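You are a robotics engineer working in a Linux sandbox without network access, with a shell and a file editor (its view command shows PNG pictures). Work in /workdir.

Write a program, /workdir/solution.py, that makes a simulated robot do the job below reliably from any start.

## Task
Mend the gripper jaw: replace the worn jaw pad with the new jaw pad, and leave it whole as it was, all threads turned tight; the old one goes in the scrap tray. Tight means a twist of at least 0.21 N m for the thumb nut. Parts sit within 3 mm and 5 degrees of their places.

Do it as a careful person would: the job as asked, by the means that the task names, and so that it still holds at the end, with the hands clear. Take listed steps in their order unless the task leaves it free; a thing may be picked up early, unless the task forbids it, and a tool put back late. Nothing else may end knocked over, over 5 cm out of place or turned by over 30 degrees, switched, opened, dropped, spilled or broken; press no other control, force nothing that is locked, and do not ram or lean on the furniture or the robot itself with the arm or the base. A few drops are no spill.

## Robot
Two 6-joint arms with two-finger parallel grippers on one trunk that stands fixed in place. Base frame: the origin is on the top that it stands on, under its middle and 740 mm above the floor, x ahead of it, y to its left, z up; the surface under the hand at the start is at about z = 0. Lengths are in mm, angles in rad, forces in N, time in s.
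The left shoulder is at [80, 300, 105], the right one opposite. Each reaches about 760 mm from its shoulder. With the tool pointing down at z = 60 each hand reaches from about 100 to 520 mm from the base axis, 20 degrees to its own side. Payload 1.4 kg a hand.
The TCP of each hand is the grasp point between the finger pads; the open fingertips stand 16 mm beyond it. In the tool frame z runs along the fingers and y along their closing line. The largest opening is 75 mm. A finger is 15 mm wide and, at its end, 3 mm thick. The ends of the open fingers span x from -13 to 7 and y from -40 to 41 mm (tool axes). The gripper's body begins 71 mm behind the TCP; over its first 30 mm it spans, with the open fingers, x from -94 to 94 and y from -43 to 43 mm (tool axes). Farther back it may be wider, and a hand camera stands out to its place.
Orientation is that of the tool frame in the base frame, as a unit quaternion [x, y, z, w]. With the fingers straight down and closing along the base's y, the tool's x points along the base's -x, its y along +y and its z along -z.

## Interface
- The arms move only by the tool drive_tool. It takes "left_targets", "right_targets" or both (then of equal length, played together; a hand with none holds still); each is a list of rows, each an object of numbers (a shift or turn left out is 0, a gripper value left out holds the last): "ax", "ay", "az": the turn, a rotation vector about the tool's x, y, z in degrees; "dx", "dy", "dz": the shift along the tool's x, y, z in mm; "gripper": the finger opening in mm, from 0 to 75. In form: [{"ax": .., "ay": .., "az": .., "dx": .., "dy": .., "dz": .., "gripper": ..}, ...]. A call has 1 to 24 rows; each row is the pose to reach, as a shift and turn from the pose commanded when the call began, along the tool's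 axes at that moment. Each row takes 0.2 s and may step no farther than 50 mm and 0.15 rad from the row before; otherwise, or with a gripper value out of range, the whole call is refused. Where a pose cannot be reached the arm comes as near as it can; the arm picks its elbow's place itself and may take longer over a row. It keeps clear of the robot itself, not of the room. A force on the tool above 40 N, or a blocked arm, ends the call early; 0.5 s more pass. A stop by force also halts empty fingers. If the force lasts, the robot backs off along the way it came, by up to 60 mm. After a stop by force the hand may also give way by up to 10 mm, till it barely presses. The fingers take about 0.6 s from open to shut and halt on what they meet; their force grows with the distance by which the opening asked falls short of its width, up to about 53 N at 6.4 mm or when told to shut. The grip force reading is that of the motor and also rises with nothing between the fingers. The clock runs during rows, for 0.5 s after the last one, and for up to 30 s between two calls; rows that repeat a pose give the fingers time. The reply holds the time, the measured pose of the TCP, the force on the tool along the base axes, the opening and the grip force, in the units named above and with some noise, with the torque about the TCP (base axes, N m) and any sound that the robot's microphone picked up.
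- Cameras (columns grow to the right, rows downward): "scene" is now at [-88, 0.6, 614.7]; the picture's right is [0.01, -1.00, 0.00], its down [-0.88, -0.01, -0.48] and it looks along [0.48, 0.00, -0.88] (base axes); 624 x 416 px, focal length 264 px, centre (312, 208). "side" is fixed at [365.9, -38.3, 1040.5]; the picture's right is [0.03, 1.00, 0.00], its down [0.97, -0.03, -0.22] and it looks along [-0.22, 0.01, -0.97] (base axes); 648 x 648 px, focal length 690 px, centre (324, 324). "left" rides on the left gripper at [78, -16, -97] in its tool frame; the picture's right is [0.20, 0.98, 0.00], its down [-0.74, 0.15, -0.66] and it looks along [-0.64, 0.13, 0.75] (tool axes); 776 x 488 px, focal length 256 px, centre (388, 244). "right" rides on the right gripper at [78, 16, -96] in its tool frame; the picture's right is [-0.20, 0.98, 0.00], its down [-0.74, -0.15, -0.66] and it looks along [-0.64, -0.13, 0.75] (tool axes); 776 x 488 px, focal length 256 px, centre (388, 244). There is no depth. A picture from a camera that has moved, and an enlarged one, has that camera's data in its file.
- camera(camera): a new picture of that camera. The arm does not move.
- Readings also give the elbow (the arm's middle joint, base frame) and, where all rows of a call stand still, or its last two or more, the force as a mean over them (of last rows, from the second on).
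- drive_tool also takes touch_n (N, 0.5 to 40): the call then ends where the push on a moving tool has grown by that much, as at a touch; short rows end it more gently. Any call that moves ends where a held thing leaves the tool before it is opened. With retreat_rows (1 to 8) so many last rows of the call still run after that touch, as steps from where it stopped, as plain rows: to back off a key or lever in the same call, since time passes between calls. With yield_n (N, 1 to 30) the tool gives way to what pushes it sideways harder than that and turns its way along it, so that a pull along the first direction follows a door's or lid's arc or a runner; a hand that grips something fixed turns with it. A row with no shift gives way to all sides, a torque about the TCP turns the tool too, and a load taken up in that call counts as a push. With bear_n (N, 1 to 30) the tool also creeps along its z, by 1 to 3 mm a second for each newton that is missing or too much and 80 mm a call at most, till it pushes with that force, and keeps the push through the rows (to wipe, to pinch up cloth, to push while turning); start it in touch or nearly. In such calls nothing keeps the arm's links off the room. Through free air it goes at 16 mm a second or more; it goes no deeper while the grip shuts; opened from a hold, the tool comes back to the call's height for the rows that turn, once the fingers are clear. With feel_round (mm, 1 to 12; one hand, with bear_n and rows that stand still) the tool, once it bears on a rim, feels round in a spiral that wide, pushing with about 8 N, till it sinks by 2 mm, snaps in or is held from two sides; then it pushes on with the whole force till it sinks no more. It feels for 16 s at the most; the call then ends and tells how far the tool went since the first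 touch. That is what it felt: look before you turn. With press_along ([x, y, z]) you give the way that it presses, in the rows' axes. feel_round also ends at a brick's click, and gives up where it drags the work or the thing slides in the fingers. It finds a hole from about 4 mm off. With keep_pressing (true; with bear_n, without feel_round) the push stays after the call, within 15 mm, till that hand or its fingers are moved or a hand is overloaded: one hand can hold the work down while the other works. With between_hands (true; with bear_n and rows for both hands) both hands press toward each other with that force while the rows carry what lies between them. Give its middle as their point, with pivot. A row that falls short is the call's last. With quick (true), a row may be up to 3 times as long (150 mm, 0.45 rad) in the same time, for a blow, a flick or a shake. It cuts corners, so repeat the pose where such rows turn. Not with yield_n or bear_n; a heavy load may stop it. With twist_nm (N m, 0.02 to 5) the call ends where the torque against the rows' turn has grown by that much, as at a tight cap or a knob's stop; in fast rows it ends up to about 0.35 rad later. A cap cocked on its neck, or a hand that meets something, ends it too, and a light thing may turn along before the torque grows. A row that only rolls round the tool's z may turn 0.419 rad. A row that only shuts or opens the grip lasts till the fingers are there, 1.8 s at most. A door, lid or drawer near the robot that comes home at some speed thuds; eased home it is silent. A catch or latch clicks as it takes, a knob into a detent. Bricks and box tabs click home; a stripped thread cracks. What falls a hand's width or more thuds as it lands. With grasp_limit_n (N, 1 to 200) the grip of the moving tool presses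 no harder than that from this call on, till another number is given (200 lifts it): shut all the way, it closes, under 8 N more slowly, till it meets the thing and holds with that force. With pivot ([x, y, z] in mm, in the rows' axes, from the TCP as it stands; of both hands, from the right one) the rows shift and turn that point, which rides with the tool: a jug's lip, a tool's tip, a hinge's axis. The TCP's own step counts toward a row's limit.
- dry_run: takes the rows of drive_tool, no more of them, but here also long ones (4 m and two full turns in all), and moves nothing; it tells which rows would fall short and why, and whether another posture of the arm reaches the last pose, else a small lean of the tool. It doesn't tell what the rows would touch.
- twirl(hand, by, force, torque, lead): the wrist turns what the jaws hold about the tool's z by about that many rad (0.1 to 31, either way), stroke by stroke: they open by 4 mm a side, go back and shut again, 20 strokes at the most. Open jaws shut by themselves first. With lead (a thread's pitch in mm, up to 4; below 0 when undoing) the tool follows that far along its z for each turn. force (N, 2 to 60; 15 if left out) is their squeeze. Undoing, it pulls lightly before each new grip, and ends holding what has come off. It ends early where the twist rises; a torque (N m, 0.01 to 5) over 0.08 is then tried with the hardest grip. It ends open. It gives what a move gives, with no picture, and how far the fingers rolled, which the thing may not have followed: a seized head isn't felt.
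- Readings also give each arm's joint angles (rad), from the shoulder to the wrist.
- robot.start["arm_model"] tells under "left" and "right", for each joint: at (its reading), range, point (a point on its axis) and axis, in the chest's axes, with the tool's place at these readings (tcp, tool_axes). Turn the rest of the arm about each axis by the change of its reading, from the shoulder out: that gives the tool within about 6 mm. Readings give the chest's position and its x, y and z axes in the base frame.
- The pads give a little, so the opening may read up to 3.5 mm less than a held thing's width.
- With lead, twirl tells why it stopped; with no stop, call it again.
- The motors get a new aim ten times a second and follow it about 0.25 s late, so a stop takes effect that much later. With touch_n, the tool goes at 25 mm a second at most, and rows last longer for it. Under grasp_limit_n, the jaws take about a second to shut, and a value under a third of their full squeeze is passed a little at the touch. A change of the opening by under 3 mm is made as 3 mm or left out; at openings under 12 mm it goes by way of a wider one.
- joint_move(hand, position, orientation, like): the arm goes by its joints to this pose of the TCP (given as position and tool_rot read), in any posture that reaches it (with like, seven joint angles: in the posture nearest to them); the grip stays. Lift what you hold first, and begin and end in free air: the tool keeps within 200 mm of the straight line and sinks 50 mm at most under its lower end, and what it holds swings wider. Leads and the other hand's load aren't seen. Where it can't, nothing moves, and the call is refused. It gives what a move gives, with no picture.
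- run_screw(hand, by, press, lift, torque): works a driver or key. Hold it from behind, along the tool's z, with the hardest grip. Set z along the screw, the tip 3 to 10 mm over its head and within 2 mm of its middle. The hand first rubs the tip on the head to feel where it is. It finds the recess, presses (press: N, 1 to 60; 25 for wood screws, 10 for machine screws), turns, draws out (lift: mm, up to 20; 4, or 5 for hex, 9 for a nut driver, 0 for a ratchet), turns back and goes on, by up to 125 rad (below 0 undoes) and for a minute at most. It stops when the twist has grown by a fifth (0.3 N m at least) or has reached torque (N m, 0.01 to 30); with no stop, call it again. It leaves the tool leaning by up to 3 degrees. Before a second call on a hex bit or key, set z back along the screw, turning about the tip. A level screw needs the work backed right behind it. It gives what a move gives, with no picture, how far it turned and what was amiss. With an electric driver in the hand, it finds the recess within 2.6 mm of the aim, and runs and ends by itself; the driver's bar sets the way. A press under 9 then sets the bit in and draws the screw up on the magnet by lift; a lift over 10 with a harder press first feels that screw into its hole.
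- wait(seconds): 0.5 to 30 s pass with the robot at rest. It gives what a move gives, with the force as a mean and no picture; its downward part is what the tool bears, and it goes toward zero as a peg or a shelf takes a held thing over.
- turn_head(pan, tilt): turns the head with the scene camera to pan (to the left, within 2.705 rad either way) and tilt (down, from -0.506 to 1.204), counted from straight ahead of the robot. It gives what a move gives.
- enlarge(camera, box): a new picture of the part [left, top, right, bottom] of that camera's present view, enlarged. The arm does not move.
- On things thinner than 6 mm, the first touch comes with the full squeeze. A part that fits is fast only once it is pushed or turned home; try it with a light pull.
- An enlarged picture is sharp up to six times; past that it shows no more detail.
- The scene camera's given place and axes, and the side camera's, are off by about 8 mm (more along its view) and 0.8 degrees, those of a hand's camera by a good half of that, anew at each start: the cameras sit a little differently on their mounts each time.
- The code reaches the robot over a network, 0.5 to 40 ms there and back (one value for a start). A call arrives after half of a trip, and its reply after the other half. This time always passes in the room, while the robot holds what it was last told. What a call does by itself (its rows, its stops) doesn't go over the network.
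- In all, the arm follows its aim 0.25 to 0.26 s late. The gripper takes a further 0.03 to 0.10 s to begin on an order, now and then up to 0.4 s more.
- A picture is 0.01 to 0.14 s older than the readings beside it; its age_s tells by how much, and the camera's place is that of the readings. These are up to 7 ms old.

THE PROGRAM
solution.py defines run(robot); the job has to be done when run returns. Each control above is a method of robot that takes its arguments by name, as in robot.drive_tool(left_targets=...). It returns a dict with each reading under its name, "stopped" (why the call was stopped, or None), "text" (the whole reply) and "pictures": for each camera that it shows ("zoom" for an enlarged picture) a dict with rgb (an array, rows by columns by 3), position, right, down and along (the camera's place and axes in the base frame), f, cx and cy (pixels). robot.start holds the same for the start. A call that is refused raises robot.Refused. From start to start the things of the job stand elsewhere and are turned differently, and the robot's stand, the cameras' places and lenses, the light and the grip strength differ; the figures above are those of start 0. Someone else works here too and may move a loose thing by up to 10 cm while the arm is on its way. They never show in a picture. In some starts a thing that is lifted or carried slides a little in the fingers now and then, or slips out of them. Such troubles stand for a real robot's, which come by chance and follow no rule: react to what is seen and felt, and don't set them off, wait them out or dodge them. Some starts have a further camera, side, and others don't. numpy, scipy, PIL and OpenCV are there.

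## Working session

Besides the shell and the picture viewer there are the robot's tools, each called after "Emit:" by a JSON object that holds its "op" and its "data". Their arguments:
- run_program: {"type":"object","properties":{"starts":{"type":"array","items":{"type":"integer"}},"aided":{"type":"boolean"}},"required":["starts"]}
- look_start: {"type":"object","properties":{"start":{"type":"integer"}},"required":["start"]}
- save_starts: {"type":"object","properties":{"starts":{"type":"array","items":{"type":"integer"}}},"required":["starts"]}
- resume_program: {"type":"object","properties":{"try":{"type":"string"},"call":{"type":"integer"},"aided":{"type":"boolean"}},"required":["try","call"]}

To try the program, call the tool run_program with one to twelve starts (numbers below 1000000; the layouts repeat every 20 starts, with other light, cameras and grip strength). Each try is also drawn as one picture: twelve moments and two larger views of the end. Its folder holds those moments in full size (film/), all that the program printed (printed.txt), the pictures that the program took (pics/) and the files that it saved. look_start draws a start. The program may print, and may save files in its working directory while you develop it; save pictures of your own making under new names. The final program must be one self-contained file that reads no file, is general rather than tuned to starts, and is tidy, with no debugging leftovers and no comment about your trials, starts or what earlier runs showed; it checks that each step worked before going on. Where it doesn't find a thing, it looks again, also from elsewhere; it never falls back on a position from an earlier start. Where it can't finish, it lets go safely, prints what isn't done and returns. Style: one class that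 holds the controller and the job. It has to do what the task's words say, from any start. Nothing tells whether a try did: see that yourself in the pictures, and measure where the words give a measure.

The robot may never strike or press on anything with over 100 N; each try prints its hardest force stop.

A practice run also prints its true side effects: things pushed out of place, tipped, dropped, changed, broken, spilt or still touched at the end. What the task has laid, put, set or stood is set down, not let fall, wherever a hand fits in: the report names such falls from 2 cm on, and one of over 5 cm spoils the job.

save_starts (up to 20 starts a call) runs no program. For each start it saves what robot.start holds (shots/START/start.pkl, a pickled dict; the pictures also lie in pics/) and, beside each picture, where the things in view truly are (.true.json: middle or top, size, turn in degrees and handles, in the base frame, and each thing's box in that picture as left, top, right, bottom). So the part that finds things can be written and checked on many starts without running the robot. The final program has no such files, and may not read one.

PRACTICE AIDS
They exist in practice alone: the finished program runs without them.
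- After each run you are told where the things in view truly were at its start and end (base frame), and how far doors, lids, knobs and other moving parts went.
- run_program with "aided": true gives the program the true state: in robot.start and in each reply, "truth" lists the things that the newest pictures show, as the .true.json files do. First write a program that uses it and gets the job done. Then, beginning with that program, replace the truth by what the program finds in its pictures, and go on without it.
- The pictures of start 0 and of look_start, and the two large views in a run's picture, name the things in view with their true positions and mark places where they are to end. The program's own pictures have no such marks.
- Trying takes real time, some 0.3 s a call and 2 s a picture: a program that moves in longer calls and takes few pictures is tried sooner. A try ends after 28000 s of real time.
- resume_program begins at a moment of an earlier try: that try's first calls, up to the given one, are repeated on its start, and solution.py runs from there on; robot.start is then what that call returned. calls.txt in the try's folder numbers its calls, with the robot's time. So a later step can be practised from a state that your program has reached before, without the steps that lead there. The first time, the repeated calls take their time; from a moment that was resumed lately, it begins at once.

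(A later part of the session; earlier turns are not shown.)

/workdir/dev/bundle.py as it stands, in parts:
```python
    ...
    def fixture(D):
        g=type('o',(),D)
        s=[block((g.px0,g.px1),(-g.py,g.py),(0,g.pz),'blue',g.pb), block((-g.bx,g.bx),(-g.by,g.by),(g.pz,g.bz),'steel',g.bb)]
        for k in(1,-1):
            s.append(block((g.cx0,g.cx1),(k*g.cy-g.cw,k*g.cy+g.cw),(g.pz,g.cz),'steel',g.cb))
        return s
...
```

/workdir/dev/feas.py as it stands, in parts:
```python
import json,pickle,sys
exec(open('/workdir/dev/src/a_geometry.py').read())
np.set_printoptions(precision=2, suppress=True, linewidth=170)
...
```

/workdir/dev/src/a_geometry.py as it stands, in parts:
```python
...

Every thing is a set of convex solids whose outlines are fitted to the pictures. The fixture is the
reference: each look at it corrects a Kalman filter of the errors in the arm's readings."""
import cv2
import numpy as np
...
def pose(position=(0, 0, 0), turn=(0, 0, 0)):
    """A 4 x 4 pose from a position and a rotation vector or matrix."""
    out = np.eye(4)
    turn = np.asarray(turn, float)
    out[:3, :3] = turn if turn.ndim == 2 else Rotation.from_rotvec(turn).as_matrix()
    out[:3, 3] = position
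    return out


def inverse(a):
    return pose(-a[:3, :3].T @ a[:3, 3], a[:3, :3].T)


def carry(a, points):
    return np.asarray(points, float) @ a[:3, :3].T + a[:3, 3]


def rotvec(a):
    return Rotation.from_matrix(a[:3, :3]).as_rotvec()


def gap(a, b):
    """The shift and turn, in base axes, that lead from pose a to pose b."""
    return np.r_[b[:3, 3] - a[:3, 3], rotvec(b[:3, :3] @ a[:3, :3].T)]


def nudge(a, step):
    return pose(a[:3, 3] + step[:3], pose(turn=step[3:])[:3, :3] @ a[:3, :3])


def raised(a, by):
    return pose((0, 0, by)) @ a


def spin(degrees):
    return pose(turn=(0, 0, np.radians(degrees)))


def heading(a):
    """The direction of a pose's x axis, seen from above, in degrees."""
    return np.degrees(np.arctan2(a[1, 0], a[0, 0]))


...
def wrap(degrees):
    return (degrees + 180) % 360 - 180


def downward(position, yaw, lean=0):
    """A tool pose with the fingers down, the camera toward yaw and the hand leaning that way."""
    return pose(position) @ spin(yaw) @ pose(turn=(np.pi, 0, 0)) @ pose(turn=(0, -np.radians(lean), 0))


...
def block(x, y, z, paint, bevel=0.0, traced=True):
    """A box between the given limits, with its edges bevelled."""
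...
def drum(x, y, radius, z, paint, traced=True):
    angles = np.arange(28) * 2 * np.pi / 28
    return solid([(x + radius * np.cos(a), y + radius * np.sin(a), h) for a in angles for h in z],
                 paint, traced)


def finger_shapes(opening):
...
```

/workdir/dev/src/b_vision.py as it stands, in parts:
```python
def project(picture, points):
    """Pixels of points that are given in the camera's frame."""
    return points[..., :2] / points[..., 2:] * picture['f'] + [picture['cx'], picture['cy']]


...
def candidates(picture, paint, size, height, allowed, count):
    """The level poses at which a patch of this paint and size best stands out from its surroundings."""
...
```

```bash
cd /workdir/dev/src; python - <<'E'
import re
s=open('a_geometry.py').read()
s=s.replace("out[:3, :3] = turn if turn.ndim == 2 else Rotation.from_rotvec(turn).as_matrix()","out[:3, :3] = turn if turn.ndim == 2 else cv2.Rodrigues(turn)[0]")
open('a_geometry.py','w').write(s)
E
cat > c_things.py <<'E'
def pad_shapes(paint, top):
    return [block((-22, 22), (-56, 56), (0, 4), paint), block((-14.4, 14.4), (-48.4, 48.4), (4, top), paint)]


def thing(shapes, paint, size, level, hold=0, width=0, squeeze=0):
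    """A kind of thing: its solids (origin under its middle, length along y), the size and height of the
    patch that it shows from above, and the height, width and force at which it is gripped."""
    return SimpleNamespace(shapes=shapes, paint=paint, size=size, level=level, hold=hold, width=width,
                           squeeze=squeeze, points=np.vstack([shape['points'] for shape in shapes]))


STUD = {'left': 90, 'right': -90}
STUD_TOP, POCKET_FLOOR, BODY_TOP, FRAME_TOP, TRAY_FLOOR, PITCH = 55, 29, 33, 43, 4, 1.25
NUT = thing([drum(0, 0, 14, (11, 24), 'brass'), drum(0, 0, 7.6, (0, 11), 'brass')],
            'brass', (26, 26), 18, hold=20, width=27, squeeze=35)
THINGS = {
    'fixture': thing([block((-45, 85), (-150, 150), (0, 10), 'blue', 1.8),
                      block((-30, 30), (-125, 125), (10, BODY_TOP), 'steel', 0.7)]
                     + [block((30, 76), (y - 16, y + 16), (10, 23), 'steel', 2.7) for y in (45, -45)]
                     + [drum(0, y, 3.9, (BODY_TOP, 54.5), 'steel') for y in STUD.values()],
                     'blue', (130, 300), 10),
    'tray': thing([block((-55, 55), (-85, 85), (0, 35), 'red', 2)], 'red', (110, 170), 18),
    'frame': thing([block((-26, 26), (k * 50, k * 110), (0, 10), 'black') for k in (1, -1)]
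                   + [block((k * 16, k * 26), (-50, 50), (0, 10), 'black') for k in (1, -1)],
                   'black', (52, 220), 8, hold=18.5, width=51.6, squeeze=50),
    'worn pad': thing(pad_shapes('brown', 24.4), 'brown', (44, 112), 12, hold=23, width=28.8, squeeze=35),
    'new pad': thing(pad_shapes('orange', 25.5), 'orange', (44, 112), 12, hold=23, width=28.8, squeeze=35),
    'left nut': NUT, 'right nut': NUT}
SEATS = {'worn pad': (0, 0, POCKET_FLOOR), 'new pad': (0, 0, POCKET_FLOOR), 'frame': (0, 0, BODY_TOP),
         'left nut': (0, STUD['left'], FRAME_TOP), 'right nut': (0, STUD['right'], FRAME_TOP)}

HANDS = ('left', 'right')
JOINTS = [0, 1, 3, 4, 5, 6]
# Errors of an arm's readings: six joint offsets, two sags, the base's place, and play at the tool.
PLAY = np.array([0.7, 0.7, 0.7, 0.005, 0.005, 0.005])
ERROR = np.r_[0, -0.025, 0, 0, 0, 0, 0.025, 0.015, np.zeros(9)]
ERROR_SIGMA = np.r_[0.02, 0.015, 0.02, 0.025, 0.04, 0.06, 0.008, 0.008, 9, 9, 3, PLAY]
# Balls (x, y, z, radius) in the tool's frame that cover the hand.
HAND_BALLS = np.array([[0, 0, 0, 42], [75, 0, -100, 45], [-44, 0, -85, 62], [-44, 0, -170, 50]])
GRID = 3.0
CRUISE = 98
LEVEL = (4, 4, 2, 0.015, 0.015, 0.04)


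E
sed -i 's/^import cv2$/from types import SimpleNamespace\n\nimport cv2/' a_geometry.py
cat > d_control.py <<'E'
class Mender:
    def __init__(self, robot):
        self.robot = robot
        self.now = robot.start
        self.arms = robot.start['arm_model']
        self.chest = pose(robot.start['chest position'], np.transpose(robot.start['chest axes']))
        self.mount = {hand: inverse(self.read(hand)) @ camera_pose(robot.start['pictures'][hand])
                      for hand in HANDS}
        self.mount['scene'] = np.eye(4)
        self.error = {hand: ERROR for hand in HANDS}
        self.doubt = {hand: np.diag(ERROR_SIGMA ** 2) for hand in HANDS}
        self.lying = {}
        self.held = {}
        self.active = None

    # ---- The arms

    def call(self, control, **arguments):
        reply = getattr(self.robot, control)(**arguments)
        if 'left_position' in reply:
            self.now = reply
        return reply

    def read(self, hand):
        return pose(self.now[hand + '_position'], Rotation.from_quat(self.now[hand + '_tool_rot']).as_matrix())

    def joints(self, hand):
        return np.array(self.now[hand + '_joint angles'])[JOINTS]

    def width(self, hand):
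        return self.now[hand + '_gripper_width']

    def base(self, hand):
        return carry(self.chest, self.arms[hand]['point'][0])[:2]

    def bearing(self, hand, point):
        """The direction from the arm's base to a point, in degrees."""
        x, y = point[:2] - self.base(hand)
        return np.degrees(np.arctan2(y, x))

    def chain(self, hand, joints):
        """The tool's pose as it reads at these joint angles, its Jacobian, and how the errors move it."""
        arm, at, points, axes = self.arms[hand], self.chest, [], []
        for index, angle in zip(JOINTS, joints):
            axis = np.array(arm['axis'][index]) / np.linalg.norm(arm['axis'][index])
            point = np.array(arm['point'][index])
            points.append(carry(at, point))
            axes.append(at[:3, :3] @ axis)
            at = at @ pose(point, axis * (angle - arm['at'][index])) @ pose(-point)
        at = at @ pose(arm['tcp'], rotvec(np.transpose(arm['tool_axes'])))
        points, axes = np.array(points), np.array(axes)
        jacobian = np.vstack([np.cross(axes, at[:3, 3] - points).T, axes.T])
        load = (np.cross((points[4] + at[:3, 3]) / 2 - points, [0, 0, -1]) * axes).sum(1) / 300
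        return at, jacobian, np.hstack([jacobian, (jacobian * load)[:, 1:3], np.eye(6)[:, :3], np.eye(6)])

    def tool(self, hand):
        """Where the tool truly is."""
        return nudge(self.read(hand), self.chain(hand, self.joints(hand))[2] @ self.error[hand])

    def solve(self, hand, goal, joints):
        """The joint angles that bring the tool to goal, the readings' error there, and the miss."""
        weight = np.array([1, 1, 1, 200, 200, 200])
        for _ in range(25):
            at, jacobian, effect = self.chain(hand, joints)
            miss = gap(nudge(at, effect @ self.error[hand]), goal) * weight
            if np.linalg.norm(miss) < 0.05:
                break
            slope = jacobian * weight[:, None]
            step = np.linalg.solve(slope.T @ slope + 25 * np.eye(6), slope.T @ miss)
            joints = joints + step / max(1, np.abs(step).max() / 0.4)
        return joints, effect @ self.error[hand], np.linalg.norm(miss)

    def ease(self, hand, goal):
        """How far a pose stays from the joints' limits and from the robot's posts; below 0 it is barred."""
        arm, bearing = self.arms[hand], self.bearing(hand, carry(goal, HAND_BALLS[3, :3]))
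        roll = wrap(heading(goal) - bearing - 180)
        seed = np.array([np.radians(bearing) * np.sign(arm['axis'][0][2]), 0.3, 1.7, 1.1, np.pi / 2,
                         np.radians(roll) * np.sign(arm['axis'][6][2])])
        if abs(roll) > 135:
            return -1.0
        joints, _, miss = self.solve(hand, goal, seed)
        low, high = np.array(arm['range'])[JOINTS].T
        balls = carry(goal, HAND_BALLS[:, :3])[:, :2]
        posts = [np.linalg.norm(balls - post, axis=1) - HAND_BALLS[:, 3] - radius
                 for post, radius in (((0, 0), 35), (self.base(hand), 45))]
        return -1.0 if miss > 1 else min((joints - low).min(), (high - joints).min(), np.min(posts) / 150)

    def rows(self, hand, steps, **options):
        """Drives by poses that are given in the frame of the present command."""
        opening = {'gripper': options.pop('gripper')} if 'gripper' in options else {}
        rows = [dict(zip(('dx', 'dy', 'dz', 'ax', 'ay', 'az'),
                         np.r_[step[:3, 3], np.degrees(rotvec(step))].tolist()), **opening) for step in steps]
        return self.call('drive_tool', **{hand + '_targets': rows}, **options)

    def follow(self, hand, path, **options):
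        """Leads the true tool through these poses; returns why it stopped early, if it did."""
        while path:
            joints, back, steps = self.joints(hand), inverse(self.read(hand)), [np.eye(4)]
            while path and len(steps) <= 24:
                joints, error, _ = self.solve(hand, path[0], joints)
                step = gap(steps[-1], back @ nudge(path[0], -error))
                parts = np.ceil(max(np.linalg.norm(step[:3]) / 45, np.linalg.norm(step[3:]) / 0.149, 1))
                steps.append(nudge(steps[-1], step / parts))
                path = path[1:] if parts == 1 else path
            stopped = self.rows(hand, steps[1:], **options)['stopped']
            if stopped:
                return stopped
        return None

    def line(self, hand, goal, stride=25, **options):
        start = self.tool(hand)
        step = gap(start, goal)
        count = int(np.ceil(max(np.linalg.norm(step[:3]) / stride, np.linalg.norm(step[3:]) / 0.12, 1)))
        return self.follow(hand, [nudge(start, step * (k + 1) / count) for k in range(count)], **options)

    def settle(self, hand, goal, within=0.7, tries=4, **options):
        """Goes to a pose, and corrects what friction leaves over."""
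        for _ in range(tries):
            miss = gap(self.tool(hand), goal)
            if np.linalg.norm(miss[:3]) < within and np.linalg.norm(miss[3:]) < within / 60:
                return True
            if self.line(hand, goal, **options):
                return False
        return np.linalg.norm(gap(self.tool(hand), goal)[:3]) < 3 * within

    def rise(self, hand, height, **options):
        for _ in range(3):
            start = self.tool(hand)
            if start[2, 3] > height - 3 or self.line(hand, raised(start, height - start[2, 3]), **options):
                break

    def cruise(self, hand, goal, **options):
        """Goes over everything to a pose: straight, but round the arm's base and within the roll's range."""
        height = max(CRUISE, goal[2, 3]) if hand not in self.held else self.carrying_height(hand)
        self.rise(hand, height)
        start, base = self.tool(hand), self.base(hand)
        ends = []
        for at in (start, goal):
            bearing = self.bearing(hand, carry(at, HAND_BALLS[3, :3]))
            roll = wrap(heading(at) - bearing - 180)
            bearing = self.bearing(hand, at[:3, 3]) + wrap(bearing - self.bearing(hand, at[:3, 3]))
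            ends.append(np.r_[at[:2, 3], np.linalg.norm(at[:2, 3] - base),
                              bearing + roll - self.bearing(hand, at[:3, 3]),
                              rotvec(inverse(downward(at[:3, 3], heading(at))) @ at)])
        swing = abs(self.bearing(hand, start[:3, 3]) - self.bearing(hand, goal[:3, 3]))
        step = ends[1] - ends[0]
        count = int(np.ceil(max(np.linalg.norm(step[:2]) / 28, (swing + abs(step[3])) / 7.5, 2)))
        path = []
        for share in np.arange(1, count + 1) / count:
            now = ends[0] + step * share
            out = now[:2] - base
            point = base + out * max(1, min(now[2], 230) / np.linalg.norm(out))
            path.append(downward((*point, height), self.bearing(hand, point) + 180 + now[3]) @ pose(turn=now[4:]))
        return self.follow(hand, path + ([goal] if abs(goal[2, 3] - height) > 2 else []), **options)

    def carrying_height(self, hand):
        name, offset = self.held[hand]
        tool = self.tool(hand)
        return STUD_TOP + 10 + tool[2, 3] - carry(tool @ offset, THINGS[name].points)[:, 2].min()

    def use(self, hand):
        """Clears the other hand out of the way."""
        if self.active not in (None, hand):
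            self.rest(self.active)
        self.active = hand

    def rest(self, hand, bearing=50):
        bearing *= np.sign(self.base(hand)[1])
        point = carry(pose((*self.base(hand), 0)) @ spin(bearing), (215, 0, 115))
        self.cruise(hand, downward(point, bearing + 180))
        self.active = None

    def grip(self, hand, opening, force=200):
        self.rows(hand, [np.eye(4)], gripper=opening, grasp_limit_n=force)

E
cat > e_seeing.py <<'E'
    # ---- Seeing

    def bodies(self):
        bodies = {name: (THINGS[name].shapes, at) for name, at in self.lying.items()}
        for hand in HANDS:
            tool = self.tool(hand)
            bodies[hand] = (finger_shapes(self.width(hand)), tool)
            if hand in self.held:
                name, offset = self.held[hand]
                bodies[name] = (THINGS[name].shapes, tool @ offset)
        return bodies

    def place_camera(self, camera, pictures):
        for picture in pictures:
            picture['pose'] = (self.tool(camera) if camera in HANDS else camera_pose(picture)) @ self.mount[camera]
        return pictures

    def snap(self, camera):
        return self.place_camera(camera, [dict(self.call('camera', camera=camera)['pictures'][camera])])[0]

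    def zoom(self, camera, whole, points):
        """An enlarged picture of the part of a view that holds these points."""
        ahead = carry(inverse(whole['pose']), points)
        ahead[:, 2] = np.maximum(ahead[:, 2], 20)
        size = np.array(whole['rgb'].shape[1::-1])
        pixels = np.clip(project(whole, ahead), 0, size)
        half = size / 2 * np.clip(((np.ptp(pixels, axis=0) + 24) / size).max(), 1 / 6, 0.7)
        middle = np.clip((pixels.min(0) + pixels.max(0)) / 2, half, size - half)
        box = np.r_[middle - half, middle + half].round().astype(int).tolist()
        return dict(self.call('enlarge', camera=camera, box=box)['pictures']['zoom'], pose=whole['pose'])

    def corners(self, name):
        return carry(self.bodies()[name][1], THINGS[name].points)

    def calibrate(self, hand):
        """Finds how the camera sits on the hand, from the outline of the fingers."""
        for bearing in (50, 70, 30):
            self.rest(hand, bearing)
            whole, tool = self.snap(hand), self.tool(hand)
            fingers = finger_shapes(self.width(hand))
            close = self.zoom(hand, whole, carry(tool, np.vstack([shape['points'] for shape in fingers[1:5:2]])))
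            motion, share, _ = fit([whole, close], {hand: (fingers, tool)}, [hand], whole['pose'],
                                   (5, 5, 5, 0.005, 0.005, 0.005))
            if share > 0.8:
                self.mount[hand] = inverse(motion @ tool) @ whole['pose']
                return
        raise RuntimeError(f'the {hand} camera does not show its fingers clearly')

    def register(self, camera, pictures):
        """Corrects the camera's place by where its pictures show the fixture."""
        if camera not in HANDS:
            eye = pictures[0]['pose']
            motion, share, _ = fit(pictures, self.bodies(), ['fixture'], eye, (3, 3, 6, 0.005, 0.005, 0.01))
            if share > 0.5:
                self.mount[camera] = self.mount[camera] @ inverse(motion @ eye) @ eye
            self.place_camera(camera, pictures)
            return share > 0.5
        tool, effect = self.tool(camera), self.chain(camera, self.joints(camera))[2]
        doubt = self.doubt[camera] + np.diag(np.r_[np.zeros(11), PLAY ** 2])
        expected = effect @ doubt @ effect.T
        for leeway in (2, 4):
            motion, share, noise = fit(pictures, self.bodies(), ['fixture'], pose(tool[:3, 3]),
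                                       leeway * np.sqrt(np.diag(expected)))
            if share > 0.6:
                gain = doubt @ effect.T @ np.linalg.inv(expected + noise)
                self.error[camera] = self.error[camera] + gain @ gap(tool, inverse(motion) @ tool)
                self.doubt[camera] = doubt - gain @ effect @ doubt
                self.place_camera(camera, pictures)
                break
        return share > 0.6

    def look(self, camera, name):
        """A whole and an enlarged picture of a thing, placed by the fixture as far as it shows."""
        whole = self.snap(camera)
        pictures = [whole, self.zoom(camera, whole, self.corners(name))]
        self.register(camera, pictures)
        return pictures

    def refit(self, name, pictures, sigma=LEVEL):
        """Measures anew where a lying thing is; tells whether it was seen there."""
        motion, share, _ = fit(pictures, self.bodies(), [name], self.lying[name], sigma)
        if share > 0.6:
            self.lying[name] = motion @ self.lying[name]
        return share > 0.6

    def search(self, name, camera):
        """Seeks a thing in all that a camera shows of the table before the leaflet."""
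        kind, whole = THINGS[name], self.snap(camera)
        self.lying.pop(name, None)
        for at in candidates(whole, kind.paint, kind.size, kind.level, self.in_work_area, 3):
            self.lying[name] = at @ pose(-kind.points.mean(0) * [1, 1, 0])
            if name == 'fixture' and self.lying[name][0, 0] < 0:
                self.lying[name] = at @ spin(180) @ pose(-kind.points.mean(0) * [1, 1, 0])
            pictures = [self.zoom(camera, whole, self.corners(name))]
            self.refit(name, pictures, (8, 8, 2, 0.01, 0.01, 0.08))
            if self.refit(name, pictures):
                return True
            del self.lying[name]
        return False

    def in_work_area(self, points):
        if 'fixture' not in self.lying:
            return points[..., 0] < 400
        x, y, _ = np.moveaxis(carry(inverse(self.lying['fixture']), points), -1, 0)
        return (x < 100) | (np.abs(y) > 200)

    def find(self, name):
        """Looks for a thing from the head, with the arms in different places, and from the hands."""
        for bearing in (None, 50, 85, 0):
            for hand in HANDS:
                if bearing is not None and hand not in self.held:
                    self.rest(hand, bearing)
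            if any(self.search(name, camera) for camera in ('scene', *HANDS)):
                return
        raise RuntimeError(f'the {name} was not found')

    def seat(self, name):
        return self.lying['fixture'] @ pose(SEATS[name])

    def survey(self):
        for hand in HANDS:
            tool = self.tool(hand)
            self.line(hand, pose((270, tool[1, 3], 115), tool[:3, :3]))
        for hand in HANDS:
            self.calibrate(hand)
        self.call('turn_head', pan=0, tilt=1.1)
        self.find('fixture')
        seen = self.lying['fixture']
        self.lying['fixture'] = pose(seen[:3, 3] * [1, 1, 0]) @ spin(heading(seen))
        self.lying.update({name: self.seat(name) for name in SEATS if name != 'new pad'})
        self.look('scene', 'fixture')
        self.find('tray')
        self.find('new pad')

E
python - <<'E'
s=open('/workdir/dev/src/b_vision.py').read()
s='''def camera_pose(picture):
    return pose(picture['position'], rotvec(np.transpose([picture[k] for k in ('right', 'down', 'along')])))


'''+s
open('/workdir/dev/src/b_vision.py','w').write(s)
E
cat > /workdir/dev/shim.py <<'E'


# ======== development shim ========
import pickle, time, sys, traceback, os
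np.set_printoptions(precision=2, suppress=True, linewidth=190)
_fit = fit
TRUE = {'frame': 'clamp frame', 'worn pad': 'worn jaw pad', 'new pad': 'new jaw pad', 'left nut': 'thumb nut', 'right nut': 'thumb nut', 'tray': 'scrap tray'}
DEV = None
def fit(pictures, bodies, moving, frame, sigma):
    m, sh, db = _fit(pictures, bodies, moving, frame, sigma)
    e = gap(frame, m @ frame); at = m @ bodies[moving[0]][1]
    extra = ''
    if moving[0] in TRUE and DEV:
        p = THINGS[moving[0]].points; c = carry(at, (0, 0, 13 if 'pad' in moving[0] else p[:, 2].max() / 2))
        extra = f' centre {c} tilt {np.degrees(at[:2,2])} yaw {heading(at):.1f} {DEV.truth(moving[0], c)}'
    print(f'      [{DEV.n}] fit {moving[0]} share {sh:.2f} moved {e[:3]} {np.degrees(e[3:])} sd {np.sqrt(np.diag(db))[:3]}{extra}')
    if DEV.keep:
        pickle.dump(([{k: (cv2.imencode('.jpg', v, [1, 96])[1] if k == 'rgb' else v) for k, v in p.items() if k != 'blurred'} for p in pictures], {k: (v[1], DEV.width(k) if k in HANDS else None) for k, v in bodies.items()}, moving, frame, sigma, m, sh, DEV.tr),
                    open(f'fit_{DEV.n:04d}_{DEV.k}_{moving[0].replace(" ", "_")}.pkl', 'wb')); DEV.k += 1
    return m, sh, db
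class Dev(Mender):
    keep = True
    def __init__(s, robot, state=None):
        global DEV
        DEV = s; s.n = 0; s.k = 0; s.tr = None
        if state:
            s.__dict__.update(pickle.load(open(state, 'rb'))); s.robot = robot
            if 'left_position' in robot.start: s.now = robot.start
        else: super().__init__(robot)
    def truth(s, name, c=None):
        t = s.tr; t = t['things'] if isinstance(t, dict) else t
        l = [(x['centre'], x['yaw'], x['tilt']) for x in t or [] if x['name'] == TRUE[name]]
        if c is not None and l: l = min(l, key=lambda x: np.linalg.norm(np.array(x[0]) - c))
        return f'TRUE {l}' if l else ''
    def call(s, control, **kw):
        s.n += 1; s.k = 0
        r = super().call(control, **kw)
        if r.get('truth'): s.tr = r['truth']
        if control not in ('camera', 'enlarge'):
            h = 'left' if 'left_targets' in kw else 'right' if 'right_targets' in kw else kw.get('hand', s.active or 'left')
            rows = kw.get(h + '_targets', []); opt = {k: v for k, v in kw.items() if not k.endswith('_targets')}
            if rows and 'gripper' in rows[-1]: opt['g'] = rows[-1]['gripper']
            ex = ' | '.join(l[:150] for l in r['text'].split('\n') if l and not l.startswith(('left_', 'right_', 'chest', 'head', 't:')))
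            if 'left_position' in r:
                t = s.tool(h); fr = sys._getframe(1); names = []
                while fr and len(names) < 4:
                    if fr.f_code.co_name not in ('rows', 'follow', 'call', '<genexpr>', '<lambda>'): names.append(fr.f_code.co_name)
                    fr = fr.f_back
                print(f'{s.n} t{r["t"]:.0f} {"<".join(names[:3])} {h[0]} x{len(rows)} {opt or ""} at {t[:3,3]} yaw {heading(t):.0f} F {r[h+"_force"]} M {r[h+"_moment"]} w {r[h+"_gripper_width"]} {ex}')
            else: print(s.n, control, ex)
        return r
    def mark(s, tag):
        d = {k: v for k, v in s.__dict__.items() if k != 'robot'}; d['now'] = dict(s.now, pictures=None)
        pickle.dump(d, open(f'state_{tag}.pkl', 'wb')); print(f'#### {tag} at call {s.n}')
E
cat > /workdir/dev/mk.sh <<'E'
#!/bin/bash
# mk.sh [experiment file]: builds solution.py, with the shim if an experiment is given
cd /workdir/dev; cat src/[a-z]_*.py > core.py
if [ -n "$1" ]; then cat core.py shim.py "$1" > ../solution.py; else cp core.py ../solution.py; fi
python -m py_compile ../solution.py
E
chmod +x /workdir/dev/mk.sh
cat > /workdir/dev/x1.py <<'E'
def run(robot):
    s=Dev(robot)
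    s.survey(); s.mark('survey')
    for name,hand in (('new pad','left'),('tray','right')):
        s.use(hand)
        at=s.lying[name]
        opts=[at@downward((0,0,85),f,l) for f in (90,-90) for l in (0,15,-15)]
        e=[s.ease(hand,o) for o in opts]; print(np.array(e))
        s.cruise(hand,opts[int(np.argmax(np.minimum(e,.2)))])
        s.refit(name,s.look(hand,name),(8,8,4,.03,.03,.05))
        s.refit(name,s.look('scene',name))
        st=s.seat(hand+' nut')
        s.cruise(hand,downward(st[:3,3]+[0,0,55],s.bearing(hand,st[:3,3])+180))
        s.look(hand,'fixture'); s.look(hand,hand+' nut')
    r=s.call('dry_run',right_targets=[dict(dz=-100),dict(dx=-300,dz=-100)]); print(r.keys(), r['text'])
E
/workdir/dev/mk.sh x1.py
```

```text
(no output)
```

Emit:
{"op": "run_program", "data": {"starts": [0,5,7,9,13,15], "aided": true}}

```text
start 0: the program crashed; ended at 24 s after 27 calls; force stops 0; side effects: none; picture: runs/010_start0/film.png
truly, at the start (base frame, mm): new jaw pad middle [252.0, 298.0, 13.0], turned -57.0 degrees; clamp frame middle [250.0, -30.0, 38.0], turned -90.0 degrees; thumb nut middle [250.0, 60.0, 55.0], turned -90.0 degrees; thumb nut middle [250.0, -120.0, 55.0], turned -90.0 degrees; worn jaw pad middle [250.0, -30.0, 42.0], turned -90.0 degrees; jaw scrap top [260.0, -320.0, 4.0], turned -90.0 degrees; scrap tray middle [260.0, -320.0, 18.0], turned -90.0 degrees; marker pen middle [620.0, 440.0, 9.0], turned -75.0 degrees; leaflet middle [455.0, 8.0, 133.0], turned -86.0 degrees; folding rule middle [620.0, -510.0, 17.0], turned -97.0 degrees
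truly, at the end (base frame, mm): new jaw pad middle [252.0, 298.0, 13.0], turned -57.0 degrees; clamp frame middle [250.0, -30.0, 38.0], turned -90.0 degrees; thumb nut middle [250.0, 60.0, 55.0], turned -90.0 degrees; thumb nut middle [250.0, -120.0, 55.0], turned -90.0 degrees; worn jaw pad middle [250.0, -30.0, 42.0], turned -90.0 degrees; jaw scrap top [260.0, -320.0, 4.0], turned -90.0 degrees; scrap tray middle [260.0, -320.0, 18.0], turned -90.0 degrees; leaflet middle [455.0, 8.0, 133.0], turned -86.0 degrees; marker pen middle [620.0, 440.0, 9.0], turned -75.0 degrees; folding rule middle [620.0, -510.0, 17.0], turned -97.0 degrees
ne<survey<run r x6  at [ 269.97 -295.84  113.12] yaw -180 F [3.7, -0.4, 1.2] M [-0.01, 0.04, 0.01] w 75.0 right joints allow a turn about the tool's z of: [2.094, -2.094]
3 t5 cruise<rest<calibrate l x7  at [196.03 461.15 116.54] yaw -130 F [-1.3, -2.0, -2.2] M [-0.01, -0.02, -0.02] w 75.0 left joints allow a turn about the tool's z of: [2.094, -2.094]
      [5] fit left share 0.98 moved [8.47 3.76 1.08] [ 0.47  0.28 -0.31] sd [0.52 0.41 0.17]
6 t8 cruise<rest<calibrate r x7  at [ 196.25 -463.34  117.01] yaw 130 F [-1.3, 4.2, -2.0] M [-0.03, 0.0, -0.01] w 75.0 right joints allow a turn about the tool's z of: [2.094, -2.094]
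      [8] fit right share 0.99 moved [ 0.32  1.37 -3.64] [0.15 0.35 0.21] sd [0.54 0.37 0.16]
9 t9 survey<run<<module> l x0 {'pan': 0, 'tilt': 1.1} at [195.64 461.54 116.54] yaw -130 F [0.7, -0.1, 1.2] M [-0.01, 0.04, -0.01] w 75.0 
13 t10 cruise<rest<find l x2  at [199.01 465.13 113.86] yaw -130 F [0.6, 1.2, 0.7] M [-0.08, 0.04, -0.03] w 75.0 left joints allow a turn about the tool's z of: [2.094, -2.094]
14 t11 cruise<rest<find r x2  at [ 197.54 -464.63  115.88] yaw 130 F [-1.0, 1.0, -0.9] M [0.03, 0.04, -0.01] w 75.0 right joints allow a turn about the tool's z of: [2.094, -2.094]
18 t14 cruise<rest<find l x5  at [ 81.01 515.08 114.34] yaw -95 F [0.3, -5.9, -2.4] M [0.07, 0.09, 0.0] w 75.0 left joints allow a turn about the tool's z of: [2.094, -2.094]
19 t16 cruise<rest<find r x5  at [  82.48 -515.39  114.35] yaw 95 F [1.6, 3.1, -2.1] M [-0.04, -0.01, 0.0] w 75.0 right joints allow a turn about the tool's z of: [2.094, -2.094]
23 t20 cruise<rest<find l x14  at [273.58 301.66 114.01] yaw -180 F [-0.1, 0.3, -1.6] M [-0.03, -0.05, 0.01] w 75.0 left joints allow a turn about the tool's z of: [2.094, -2.094]
24 t23 cruise<rest<find r x14  at [ 272.96 -301.97  112.79] yaw 180 F [4.4, -2.0, 1.7] M [0.08, 0.08, 0.06] w 75.0 right joints allow a turn about the tool's z of: [2.094, -2.094]
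Traceback (most recent call last):
  File "solution.py", line 731, in run
    s.survey(); s.mark('survey')
    ~~~~~~~~^^
  File "solution.py", line 667, in survey
    self.find('fixture')
    ~~~~~~~~~^^^^^^^^^^^
  File "solution.py", line 655, in find
    raise RuntimeError(f'the {name} was not found')
RuntimeError: the fixture was not found

start 5: the program crashed; ended at 24 s after 27 calls; force stops 0; side effects: none; picture: runs/010_start5/film.png
truly, at the start (base frame, mm): new jaw pad middle [72.0, 165.0, 13.0], turned -160.0 degrees; clamp frame middle [250.0, 70.0, 38.0], turned -90.0 degrees; thumb nut middle [250.0, 160.0, 55.0], turned -90.0 degrees; thumb nut middle [250.0, -20.0, 55.0], turned -90.0 degrees; worn jaw pad middle [250.0, 70.0, 42.0], turned -90.0 degrees; jaw scrap top [260.0, -220.0, 4.0], turned -90.0 degrees; scrap tray middle [260.0, -220.0, 18.0], turned -90.0 degrees; leaflet middle [468.0, 127.0, 133.0], turned -77.0 degrees; folding rule middle [620.0, -410.0, 17.0], turned -97.0 degrees; marker pen middle [620.0, 540.0, 9.0], turned -75.0 degrees
truly, at the end (base frame, mm): new jaw pad middle [72.0, 165.0, 13.0], turned -160.0 degrees; clamp frame middle [250.0, 70.0, 38.0], turned -90.0 degrees; thumb nut middle [250.0, 160.0, 55.0], turned -90.0 degrees; thumb nut middle [250.0, -20.0, 55.0], turned -90.0 degrees; worn jaw pad middle [250.0, 70.0, 42.0], turned -90.0 degrees; jaw scrap top [260.0, -220.0, 4.0], turned -90.0 degrees; scrap tray middle [260.0, -220.0, 18.0], turned -90.0 degrees; leaflet middle [468.0, 127.0, 133.0], turned -77.0 degrees; folding rule middle [620.0, -410.0, 17.0], turned -97.0 degrees; marker pen middle [620.0, 540.0, 9.0], turned -75.0 degrees
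<survey<run r x6  at [ 270.05 -297.82  114.95] yaw 180 F [3.0, 0.4, 3.1] M [-0.01, 0.12, -0.03] w 75.1 right joints allow a turn about the tool's z of: [2.094, -2.094]
3 t5 cruise<rest<calibrate l x7  at [199.82 466.02 114.61] yaw -130 F [-1.6, -1.4, -1.6] M [-0.04, 0.01, 0.02] w 75.1 left joints allow a turn about the tool's z of: [2.094, -2.094]
      [5] fit left share 1.00 moved [ 2.61  1.57 -5.48] [-0.06  0.07 -0.02] sd [0.53 0.37 0.17]
6 t7 cruise<rest<calibrate r x7  at [ 197.23 -463.44  116.18] yaw 130 F [1.9, -3.1, 1.4] M [0.05, 0.04, -0.01] w 75.1 right joints allow a turn about the tool's z of: [2.094, -2.094]
      [8] fit right share 0.98 moved [ 2.49 -5.76 -6.72] [-0.22  0.17 -0.12] sd [0.54 0.37 0.19]
9 t8 survey<run<<module> l x0 {'pan': 0, 'tilt': 1.1} at [199.22 466.22 114.73] yaw -130 F [0.1, 0.4, 0.1] M [0.01, -0.01, -0.03] w 75.1 
13 t10 cruise<rest<find l x2  at [198.53 463.63 113.38] yaw -130 F [-0.1, 0.1, -0.6] M [0.02, -0.06, -0.06] w 75.1 left joints allow a turn about the tool's z of: [2.094, -2.094]
14 t11 cruise<rest<find r x2  at [ 198.53 -465.03  115.15] yaw 130 F [-0.2, 0.5, 0.2] M [0.01, 0.02, -0.04] w 75.1 right joints allow a turn about the tool's z of: [2.094, -2.094]
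18 t14 cruise<rest<find l x5  at [ 78.03 514.79 115.66] yaw -95 F [1.4, 4.0, 1.4] M [-0.06, 0.04, -0.06] w 75.1 left joints allow a turn about the tool's z of: [2.094, -2.094]
19 t16 cruise<rest<find r x5  at [  78.91 -514.88  113.57] yaw 95 F [1.4, -1.2, 0.6] M [-0.03, 0.0, 0.0] w 75.1 right joints allow a turn about the tool's z of: [2.094, -2.094]
23 t20 cruise<rest<find l x14  at [274.98 298.19 116.45] yaw -179 F [2.4, 1.6, 1.8] M [-0.02, 0.03, -0.04] w 75.1 left joints allow a turn about the tool's z of: [2.094, -2.094]
24 t23 cruise<rest<find r x14  at [ 273.78 -301.36  114.11] yaw 179 F [-2.1, -0.4, -1.6] M [0.0, -0.06, -0.04] w 75.1 right joints allow a turn about the tool's z of: [2.094, -2.094]
Traceback (most recent call last):
  File "solution.py", line 731, in run
    s.survey(); s.mark('survey')
    ~~~~~~~~^^
  File "solution.py", line 667, in survey
    self.find('fixture')
    ~~~~~~~~~^^^^^^^^^^^
  File "solution.py", line 655, in find
    raise RuntimeError(f'the {name} was not found')
RuntimeError: the fixture was not found

start 7: the program crashed; ended at 24 s after 27 calls; force stops 0; side effects: none; picture: runs/010_start7/film.png
truly, at the start (base frame, mm): new jaw pad middle [212.0, 393.0, 13.0], turned -170.0 degrees; clamp frame middle [200.0, 70.0, 38.0], turned -90.0 degrees; thumb nut middle [200.0, 160.0, 55.0], turned -90.0 degrees; thumb nut middle [200.0, -20.0, 55.0], turned -90.0 degrees; worn jaw pad middle [200.0, 70.0, 42.0], turned -90.0 degrees; jaw scrap top [210.0, -220.0, 4.0], turned -90.0 degrees; leaflet middle [505.0, 121.0, 133.0], turned -82.0 degrees; folding rule middle [570.0, -410.0, 17.0], turned -97.0 degrees; scrap tray middle [210.0, -220.0, 18.0], turned -90.0 degrees; marker pen middle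 [570.0, 540.0, 9.0], turned -75.0 degrees
truly, at the end (base frame, mm): new jaw pad middle [212.0, 393.0, 13.0], turned -170.0 degrees; clamp frame middle [200.0, 70.0, 38.0], turned -90.0 degrees; thumb nut middle [200.0, 160.0, 55.0], turned -90.0 degrees; thumb nut middle [200.0, -20.0, 55.0], turned -90.0 degrees; worn jaw pad middle [200.0, 70.0, 42.0], turned -90.0 degrees; jaw scrap top [210.0, -220.0, 4.0], turned -90.0 degrees; scrap tray middle [210.0, -220.0, 18.0], turned -90.0 degrees; leaflet middle [505.0, 121.0, 133.0], turned -82.0 degrees; folding rule middle [570.0, -410.0, 17.0], turned -97.0 degrees; marker pen middle [570.0, 540.0, 9.0], turned -75.0 degrees
line<survey<run r x6  at [ 268.19 -295.94  116.62] yaw 180 F [2.8, -0.9, 1.4] M [0.0, 0.03, 0.02] w 75.0 right joints allow a turn about the tool's z of: [2.094, -2.269]
3 t5 cruise<rest<calibrate l x7  at [194.75 463.72 115.01] yaw -130 F [0.5, -0.5, 0.0] M [-0.01, 0.0, 0.05] w 75.0 left joints allow a turn about the tool's z of: [2.094, -2.094]
      [5] fit left share 0.99 moved [-0.01  4.94 -8.75] [0.19 0.11 0.03] sd [0.54 0.37 0.18]
6 t8 cruise<rest<calibrate r x7  at [ 199.1  -462.73  112.28] yaw 130 F [-1.2, 4.5, -2.3] M [-0.01, -0.06, 0.04] w 75.0 right joints allow a turn about the tool's z of: [2.094, -2.094]
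      [8] fit right share 0.99 moved [ 2.59 -2.13 -7.28] [-0.06  0.27  0.14] sd [0.53 0.37 0.17]
9 t9 survey<run<<module> l x0 {'pan': 0, 'tilt': 1.1} at [194.75 463.72 115.01] yaw -130 F [-0.1, -0.7, -0.7] M [0.01, 0.05, 0.01] w 75.0 
13 t10 cruise<rest<find l x2  at [196.93 464.43 114.69] yaw -130 F [-0.1, -1.1, -0.8] M [0.0, 0.05, 0.0] w 75.0 left joints allow a turn about the tool's z of: [2.094, -2.094]
14 t11 cruise<rest<find r x2  at [ 199.32 -465.62  115.12] yaw 130 F [-0.6, 0.5, 0.1] M [-0.03, 0.01, -0.02] w 75.0 right joints allow a turn about the tool's z of: [2.094, -2.094]
18 t14 cruise<rest<find l x5  at [ 79.92 515.47 113.34] yaw -95 F [0.6, -0.4, 1.4] M [-0.08, -0.01, -0.04] w 75.0 left joints allow a turn about the tool's z of: [2.094, -2.094]
19 t15 cruise<rest<find r x5  at [  77.14 -518.28  114.51] yaw 95 F [0.6, 1.1, 1.6] M [0.02, -0.01, 0.01] w 75.0 right joints allow a turn about the tool's z of: [2.094, -2.094]
23 t20 cruise<rest<find l x14  at [276.57 299.7  115.53] yaw 180 F [2.0, 1.5, -0.2] M [0.06, -0.02, 0.03] w 75.0 left joints allow a turn about the tool's z of: [2.094, -2.094]
24 t23 cruise<rest<find r x14  at [ 273.39 -299.39  114.91] yaw 179 F [-1.2, -0.8, -1.2] M [-0.03, -0.04, 0.04] w 75.0 right joints allow a turn about the tool's z of: [2.094, -2.094]
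Traceback (most recent call last):
  File "solution.py", line 731, in run
    s.survey(); s.mark('survey')
    ~~~~~~~~^^
  File "solution.py", line 667, in survey
    self.find('fixture')
    ~~~~~~~~~^^^^^^^^^^^
  File "solution.py", line 655, in find
    raise RuntimeError(f'the {name} was not found')
RuntimeError: the fixture was not found

start 9: the program crashed; ended at 24 s after 27 calls; force stops 0; side effects: none; picture: runs/010_start9/film.png
truly, at the start (base frame, mm): new jaw pad middle [189.0, 351.0, 13.0], turned 102.0 degrees; clamp frame middle [300.0, 120.0, 38.0], turned -90.0 degrees; thumb nut middle [300.0, 210.0, 55.0], turned -90.0 degrees; thumb nut middle [300.0, 30.0, 55.0], turned -90.0 degrees; worn jaw pad middle [300.0, 120.0, 42.0], turned -90.0 degrees; jaw scrap top [310.0, -170.0, 4.0], turned -90.0 degrees; scrap tray middle [310.0, -170.0, 18.0], turned -90.0 degrees; leaflet middle [588.0, 84.0, 133.0], turned -105.0 degrees; folding rule middle [670.0, -360.0, 17.0], turned -97.0 degrees; marker pen middle [670.0, 590.0, 9.0], turned -75.0 degrees
truly, at the end (base frame, mm): new jaw pad middle [189.0, 351.0, 13.0], turned 102.0 degrees; clamp frame middle [300.0, 120.0, 38.0], turned -90.0 degrees; thumb nut middle [300.0, 210.0, 55.0], turned -90.0 degrees; thumb nut middle [300.0, 30.0, 55.0], turned -90.0 degrees; worn jaw pad middle [300.0, 120.0, 42.0], turned -90.0 degrees; jaw scrap top [310.0, -170.0, 4.0], turned -90.0 degrees; scrap tray middle [310.0, -170.0, 18.0], turned -90.0 degrees; leaflet middle [588.0, 84.0, 133.0], turned -105.0 degrees; folding rule middle [670.0, -360.0, 17.0], turned -97.0 degrees
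4 line<survey<run r x6  at [ 268.57 -297.32  115.2 ] yaw 180 F [4.7, -1.5, 2.1] M [-0.02, 0.04, 0.06] w 75.0 right joints allow a turn about the tool's z of: [2.094, -2.094]
3 t6 cruise<rest<calibrate l x7  at [197.03 463.54 115.1 ] yaw -130 F [2.3, 0.5, 2.4] M [-0.07, 0.02, 0.04] w 75.0 left joints allow a turn about the tool's z of: [2.094, -2.094]
      [5] fit left share 1.00 moved [ 4.66 -2.78 -3.53] [ 0.21  0.47 -0.32] sd [0.54 0.38 0.16]
6 t8 cruise<rest<calibrate r x7  at [ 199.23 -464.43  115.15] yaw 130 F [1.3, -2.2, 1.3] M [0.02, 0.04, 0.01] w 75.0 right joints allow a turn about the tool's z of: [2.094, -2.094]
      [8] fit right share 0.99 moved [ 1.53 -8.25 -8.85] [-0.2  -0.08  0.04] sd [0.52 0.37 0.19]
9 t9 survey<run<<module> l x0 {'pan': 0, 'tilt': 1.1} at [196.63 463.04 114.83] yaw -130 F [1.1, 0.0, 0.1] M [0.01, 0.02, 0.01] w 75.0 
13 t11 cruise<rest<find l x2  at [197.03 463.54 114.61] yaw -130 F [-1.0, -1.1, -1.0] M [0.01, 0.07, 0.02] w 75.0 left joints allow a turn about the tool's z of: [2.094, -2.094]
14 t12 cruise<rest<find r x2  at [ 198.52 -464.22  114.27] yaw 130 F [1.2, -0.3, 0.7] M [0.03, 0.03, -0.03] w 75.0 right joints allow a turn about the tool's z of: [2.094, -2.094]
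18 t14 cruise<rest<find l x5  at [ 79.81 515.68 114.92] yaw -95 F [0.6, 2.2, 0.7] M [-0.03, 0.02, 0.03] w 75.0 left joints allow a turn about the tool's z of: [2.094, -2.094]
19 t16 cruise<rest<find r x5  at [  78.04 -515.48  114.64] yaw 95 F [1.2, -4.4, 1.1] M [-0.01, 0.04, 0.03] w 75.0 right joints allow a turn about the tool's z of: [2.094, -2.094]
23 t20 cruise<rest<find l x14  at [276.67 301.07 114.54] yaw -180 F [-0.5, 0.7, 2.1] M [-0.02, 0.06, -0.05] w 75.0 left joints allow a turn about the tool's z of: [2.094, -2.094]
24 t23 cruise<rest<find r x14  at [ 273.68 -300.09  115.49] yaw 179 F [-1.1, -1.0, -0.7] M [0.06, 0.02, 0.02] w 75.0 right joints allow a turn about the tool's z of: [2.094, -2.094]
Traceback (most recent call last):
  File "solution.py", line 731, in run
    s.survey(); s.mark('survey')
    ~~~~~~~~^^
  File "solution.py", line 667, in survey
    self.find('fixture')
    ~~~~~~~~~^^^^^^^^^^^
  File "solution.py", line 655, in find
    raise RuntimeError(f'the {name} was not found')
RuntimeError: the fixture was not found

start 13: the program crashed; ended at 24 s after 27 calls; force stops 0; side effects: none; picture: runs/010_start13/film.png
truly, at the start (base frame, mm): new jaw pad middle [135.0, 64.0, 13.0], turned 10.0 degrees; clamp frame middle [300.0, -80.0, 38.0], turned -90.0 degrees; thumb nut middle [300.0, 10.0, 55.0], turned -90.0 degrees; thumb nut middle [300.0, -170.0, 55.0], turned -90.0 degrees; worn jaw pad middle [300.0, -80.0, 42.0], turned -90.0 degrees; jaw scrap top [310.0, -370.0, 4.0], turned -90.0 degrees; scrap tray middle [310.0, -370.0, 18.0], turned -90.0 degrees; leaflet middle [580.0, -153.0, 133.0], turned -97.0 degrees; marker pen middle [670.0, 390.0, 9.0], turned -75.0 degrees; folding rule middle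 [670.0, -560.0, 17.0], turned -97.0 degrees
truly, at the end (base frame, mm): new jaw pad middle [135.0, 64.0, 13.0], turned 10.0 degrees; clamp frame middle [300.0, -80.0, 38.0], turned -90.0 degrees; thumb nut middle [300.0, 10.0, 55.0], turned -90.0 degrees; thumb nut middle [300.0, -170.0, 55.0], turned -90.0 degrees; worn jaw pad middle [300.0, -80.0, 42.0], turned -90.0 degrees; jaw scrap top [310.0, -370.0, 4.0], turned -90.0 degrees; scrap tray middle [310.0, -370.0, 18.0], turned -90.0 degrees; leaflet middle [580.0, -153.0, 133.0], turned -97.0 degrees; marker pen middle [670.0, 390.0, 9.0], turned -75.0 degrees
survey<run r x6  at [ 270.88 -296.93  114.99] yaw -180 F [2.1, -1.2, 0.9] M [0.01, -0.02, 0.0] w 75.0 right joints allow a turn about the tool's z of: [2.094, -2.094]
3 t6 cruise<rest<calibrate l x7  at [198.64 464.91 114.26] yaw -130 F [3.2, 2.6, 1.2] M [0.04, 0.06, -0.08] w 75.0 left joints allow a turn about the tool's z of: [2.094, -2.094]
      [5] fit left share 0.97 moved [-2.8  -2.16  3.69] [ 0.1  -0.14  0.17] sd [0.56 0.4  0.15]
6 t8 cruise<rest<calibrate r x7  at [ 196.13 -462.83  114.41] yaw 130 F [0.8, -0.4, -1.2] M [-0.01, 0.0, -0.04] w 75.0 right joints allow a turn about the tool's z of: [2.094, -2.094]
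      [8] fit right share 0.99 moved [ 3.43 -2.55 -5.24] [ 0.14 -0.17 -0.14] sd [0.52 0.37 0.17]
9 t9 survey<run<<module> l x0 {'pan': 0, 'tilt': 1.1} at [198.24 464.41 114.07] yaw -130 F [0.8, 0.7, 0.7] M [0.02, 0.04, -0.04] w 75.0 
13 t11 cruise<rest<find l x2  at [197.73 464.32 114.77] yaw -130 F [0.6, -0.2, -0.4] M [0.02, -0.02, -0.02] w 75.0 left joints allow a turn about the tool's z of: [2.094, -2.094]
14 t12 cruise<rest<find r x2  at [ 197.43 -464.42  114.87] yaw 130 F [0.1, 0.5, 0.5] M [-0.02, 0.05, -0.02] w 75.0 right joints allow a turn about the tool's z of: [2.094, -2.094]
18 t14 cruise<rest<find l x5  at [ 80.   516.29 113.36] yaw -95 F [0.3, 3.3, 0.5] M [-0.01, 0.02, -0.01] w 75.0 left joints allow a turn about the tool's z of: [2.094, -2.094]
19 t16 cruise<rest<find r x5  at [  80.31 -515.99  114.85] yaw 96 F [0.0, -3.4, 1.1] M [0.07, -0.05, 0.0] w 75.0 right joints allow a turn about the tool's z of: [2.094, -2.094]
23 t20 cruise<rest<find l x14  at [272.79 298.41 117.6 ] yaw -179 F [-1.9, 0.3, -0.7] M [-0.02, -0.02, 0.02] w 75.0 left joints allow a turn about the tool's z of: [2.094, -2.094]
24 t24 cruise<rest<find r x14  at [ 275.27 -299.1   113.77] yaw 180 F [-1.8, -0.9, -1.7] M [-0.03, 0.03, -0.05] w 75.0 right joints allow a turn about the tool's z of: [2.094, -2.094]
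Traceback (most recent call last):
  File "solution.py", line 731, in run
    s.survey(); s.mark('survey')
    ~~~~~~~~^^
  File "solution.py", line 667, in survey
    self.find('fixture')
    ~~~~~~~~~^^^^^^^^^^^
  File "solution.py", line 655, in find
    raise RuntimeError(f'the {name} was not found')
RuntimeError: the fixture was not found

start 15: the program crashed; ended at 25 s after 27 calls; force stops 0; side effects: none; picture: runs/010_start15/film.png
truly, at the start (base frame, mm): new jaw pad middle [263.0, 395.0, 13.0], turned 54.0 degrees; clamp frame middle [250.0, 70.0, 38.0], turned -90.0 degrees; thumb nut middle [250.0, 160.0, 55.0], turned -90.0 degrees; thumb nut middle [250.0, -20.0, 55.0], turned -90.0 degrees; worn jaw pad middle [250.0, 70.0, 42.0], turned -90.0 degrees; jaw scrap top [260.0, -220.0, 4.0], turned -90.0 degrees; leaflet middle [540.0, 177.0, 133.0], turned -73.0 degrees; scrap tray middle [260.0, -220.0, 18.0], turned -90.0 degrees; folding rule middle [620.0, -410.0, 17.0], turned -97.0 degrees; marker pen middle [620.0, 540.0, 9.0], turned -75.0 degrees
truly, at the end (base frame, mm): new jaw pad middle [263.0, 395.0, 13.0], turned 54.0 degrees; clamp frame middle [250.0, 70.0, 38.0], turned -90.0 degrees; thumb nut middle [250.0, 160.0, 55.0], turned -90.0 degrees; thumb nut middle [250.0, -20.0, 55.0], turned -90.0 degrees; worn jaw pad middle [250.0, 70.0, 42.0], turned -90.0 degrees; jaw scrap top [260.0, -220.0, 4.0], turned -90.0 degrees; scrap tray middle [260.0, -220.0, 18.0], turned -90.0 degrees; leaflet middle [540.0, 177.0, 133.0], turned -73.0 degrees; folding rule middle [620.0, -410.0, 17.0], turned -97.0 degrees; marker pen middle [620.0, 540.0, 9.0], turned -75.0 degrees
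ine<survey<run r x6  at [ 268.39 -296.43  115.13] yaw -180 F [1.3, 0.6, 1.4] M [0.0, 0.04, -0.01] w 74.9 right joints allow a turn about the tool's z of: [2.094, -2.094]
3 t7 cruise<rest<calibrate l x13  at [197.24 464.52 113.9 ] yaw -130 F [0.9, 1.2, 0.7] M [0.04, 0.05, -0.01] w 74.9 left joints allow a turn about the tool's z of: [2.094, -2.094]
      [5] fit left share 0.99 moved [ 2.14 -4.98  3.27] [0.04 0.04 0.05] sd [0.54 0.38 0.15]
6 t9 cruise<rest<calibrate r x7  at [ 198.73 -464.23  115.47] yaw 130 F [3.5, -2.5, 1.6] M [-0.05, 0.01, -0.07] w 74.9 right joints allow a turn about the tool's z of: [2.094, -2.094]
      [8] fit right share 0.99 moved [-3.4   3.21  1.77] [ 0.32 -0.09 -0.02] sd [0.55 0.38 0.15]
9 t10 survey<run<<module> l x0 {'pan': 0, 'tilt': 1.1} at [197.14 464.42 113.9 ] yaw -130 F [1.0, 1.2, 0.0] M [-0.02, 0.05, 0.0] w 74.9 
13 t12 cruise<rest<find l x2  at [197.83 463.73 114.49] yaw -130 F [-1.0, 0.0, -1.5] M [0.02, 0.02, -0.04] w 74.9 left joints allow a turn about the tool's z of: [2.094, -2.094]
14 t13 cruise<rest<find r x2  at [ 198.72 -464.62  114.45] yaw 130 F [-0.2, -0.4, 0.0] M [0.02, 0.0, 0.01] w 74.9 right joints allow a turn about the tool's z of: [2.094, -2.094]
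18 t15 cruise<rest<find l x5  at [ 78.82 513.79 116.36] yaw -95 F [-0.4, -3.8, -2.5] M [0.09, -0.06, -0.06] w 74.9 left joints allow a turn about the tool's z of: [2.094, -2.094]
19 t17 cruise<rest<find r x5  at [  79.32 -515.58  114.43] yaw 95 F [0.0, -1.8, 1.8] M [-0.01, 0.04, 0.0] w 74.9 right joints allow a turn about the tool's z of: [2.094, -2.094]
23 t21 cruise<rest<find l x14  at [275.67 300.08 113.87] yaw -180 F [-1.2, 0.5, -1.0] M [-0.08, -0.01, -0.03] w 74.9 left joints allow a turn about the tool's z of: [2.094, -2.094]
24 t25 cruise<rest<find r x14  at [ 274.08 -300.38  114.49] yaw 179 F [1.8, -0.9, 1.3] M [0.05, -0.03, 0.05] w 74.9 right joints allow a turn about the tool's z of: [2.094, -2.094]
Traceback (most recent call last):
  File "solution.py", line 731, in run
    s.survey(); s.mark('survey')
    ~~~~~~~~^^
  File "solution.py", line 667, in survey
    self.find('fixture')
    ~~~~~~~~~^^^^^^^^^^^
  File "solution.py", line 655, in find
    raise RuntimeError(f'the {name} was not found')
RuntimeError: the fixture was not found
```

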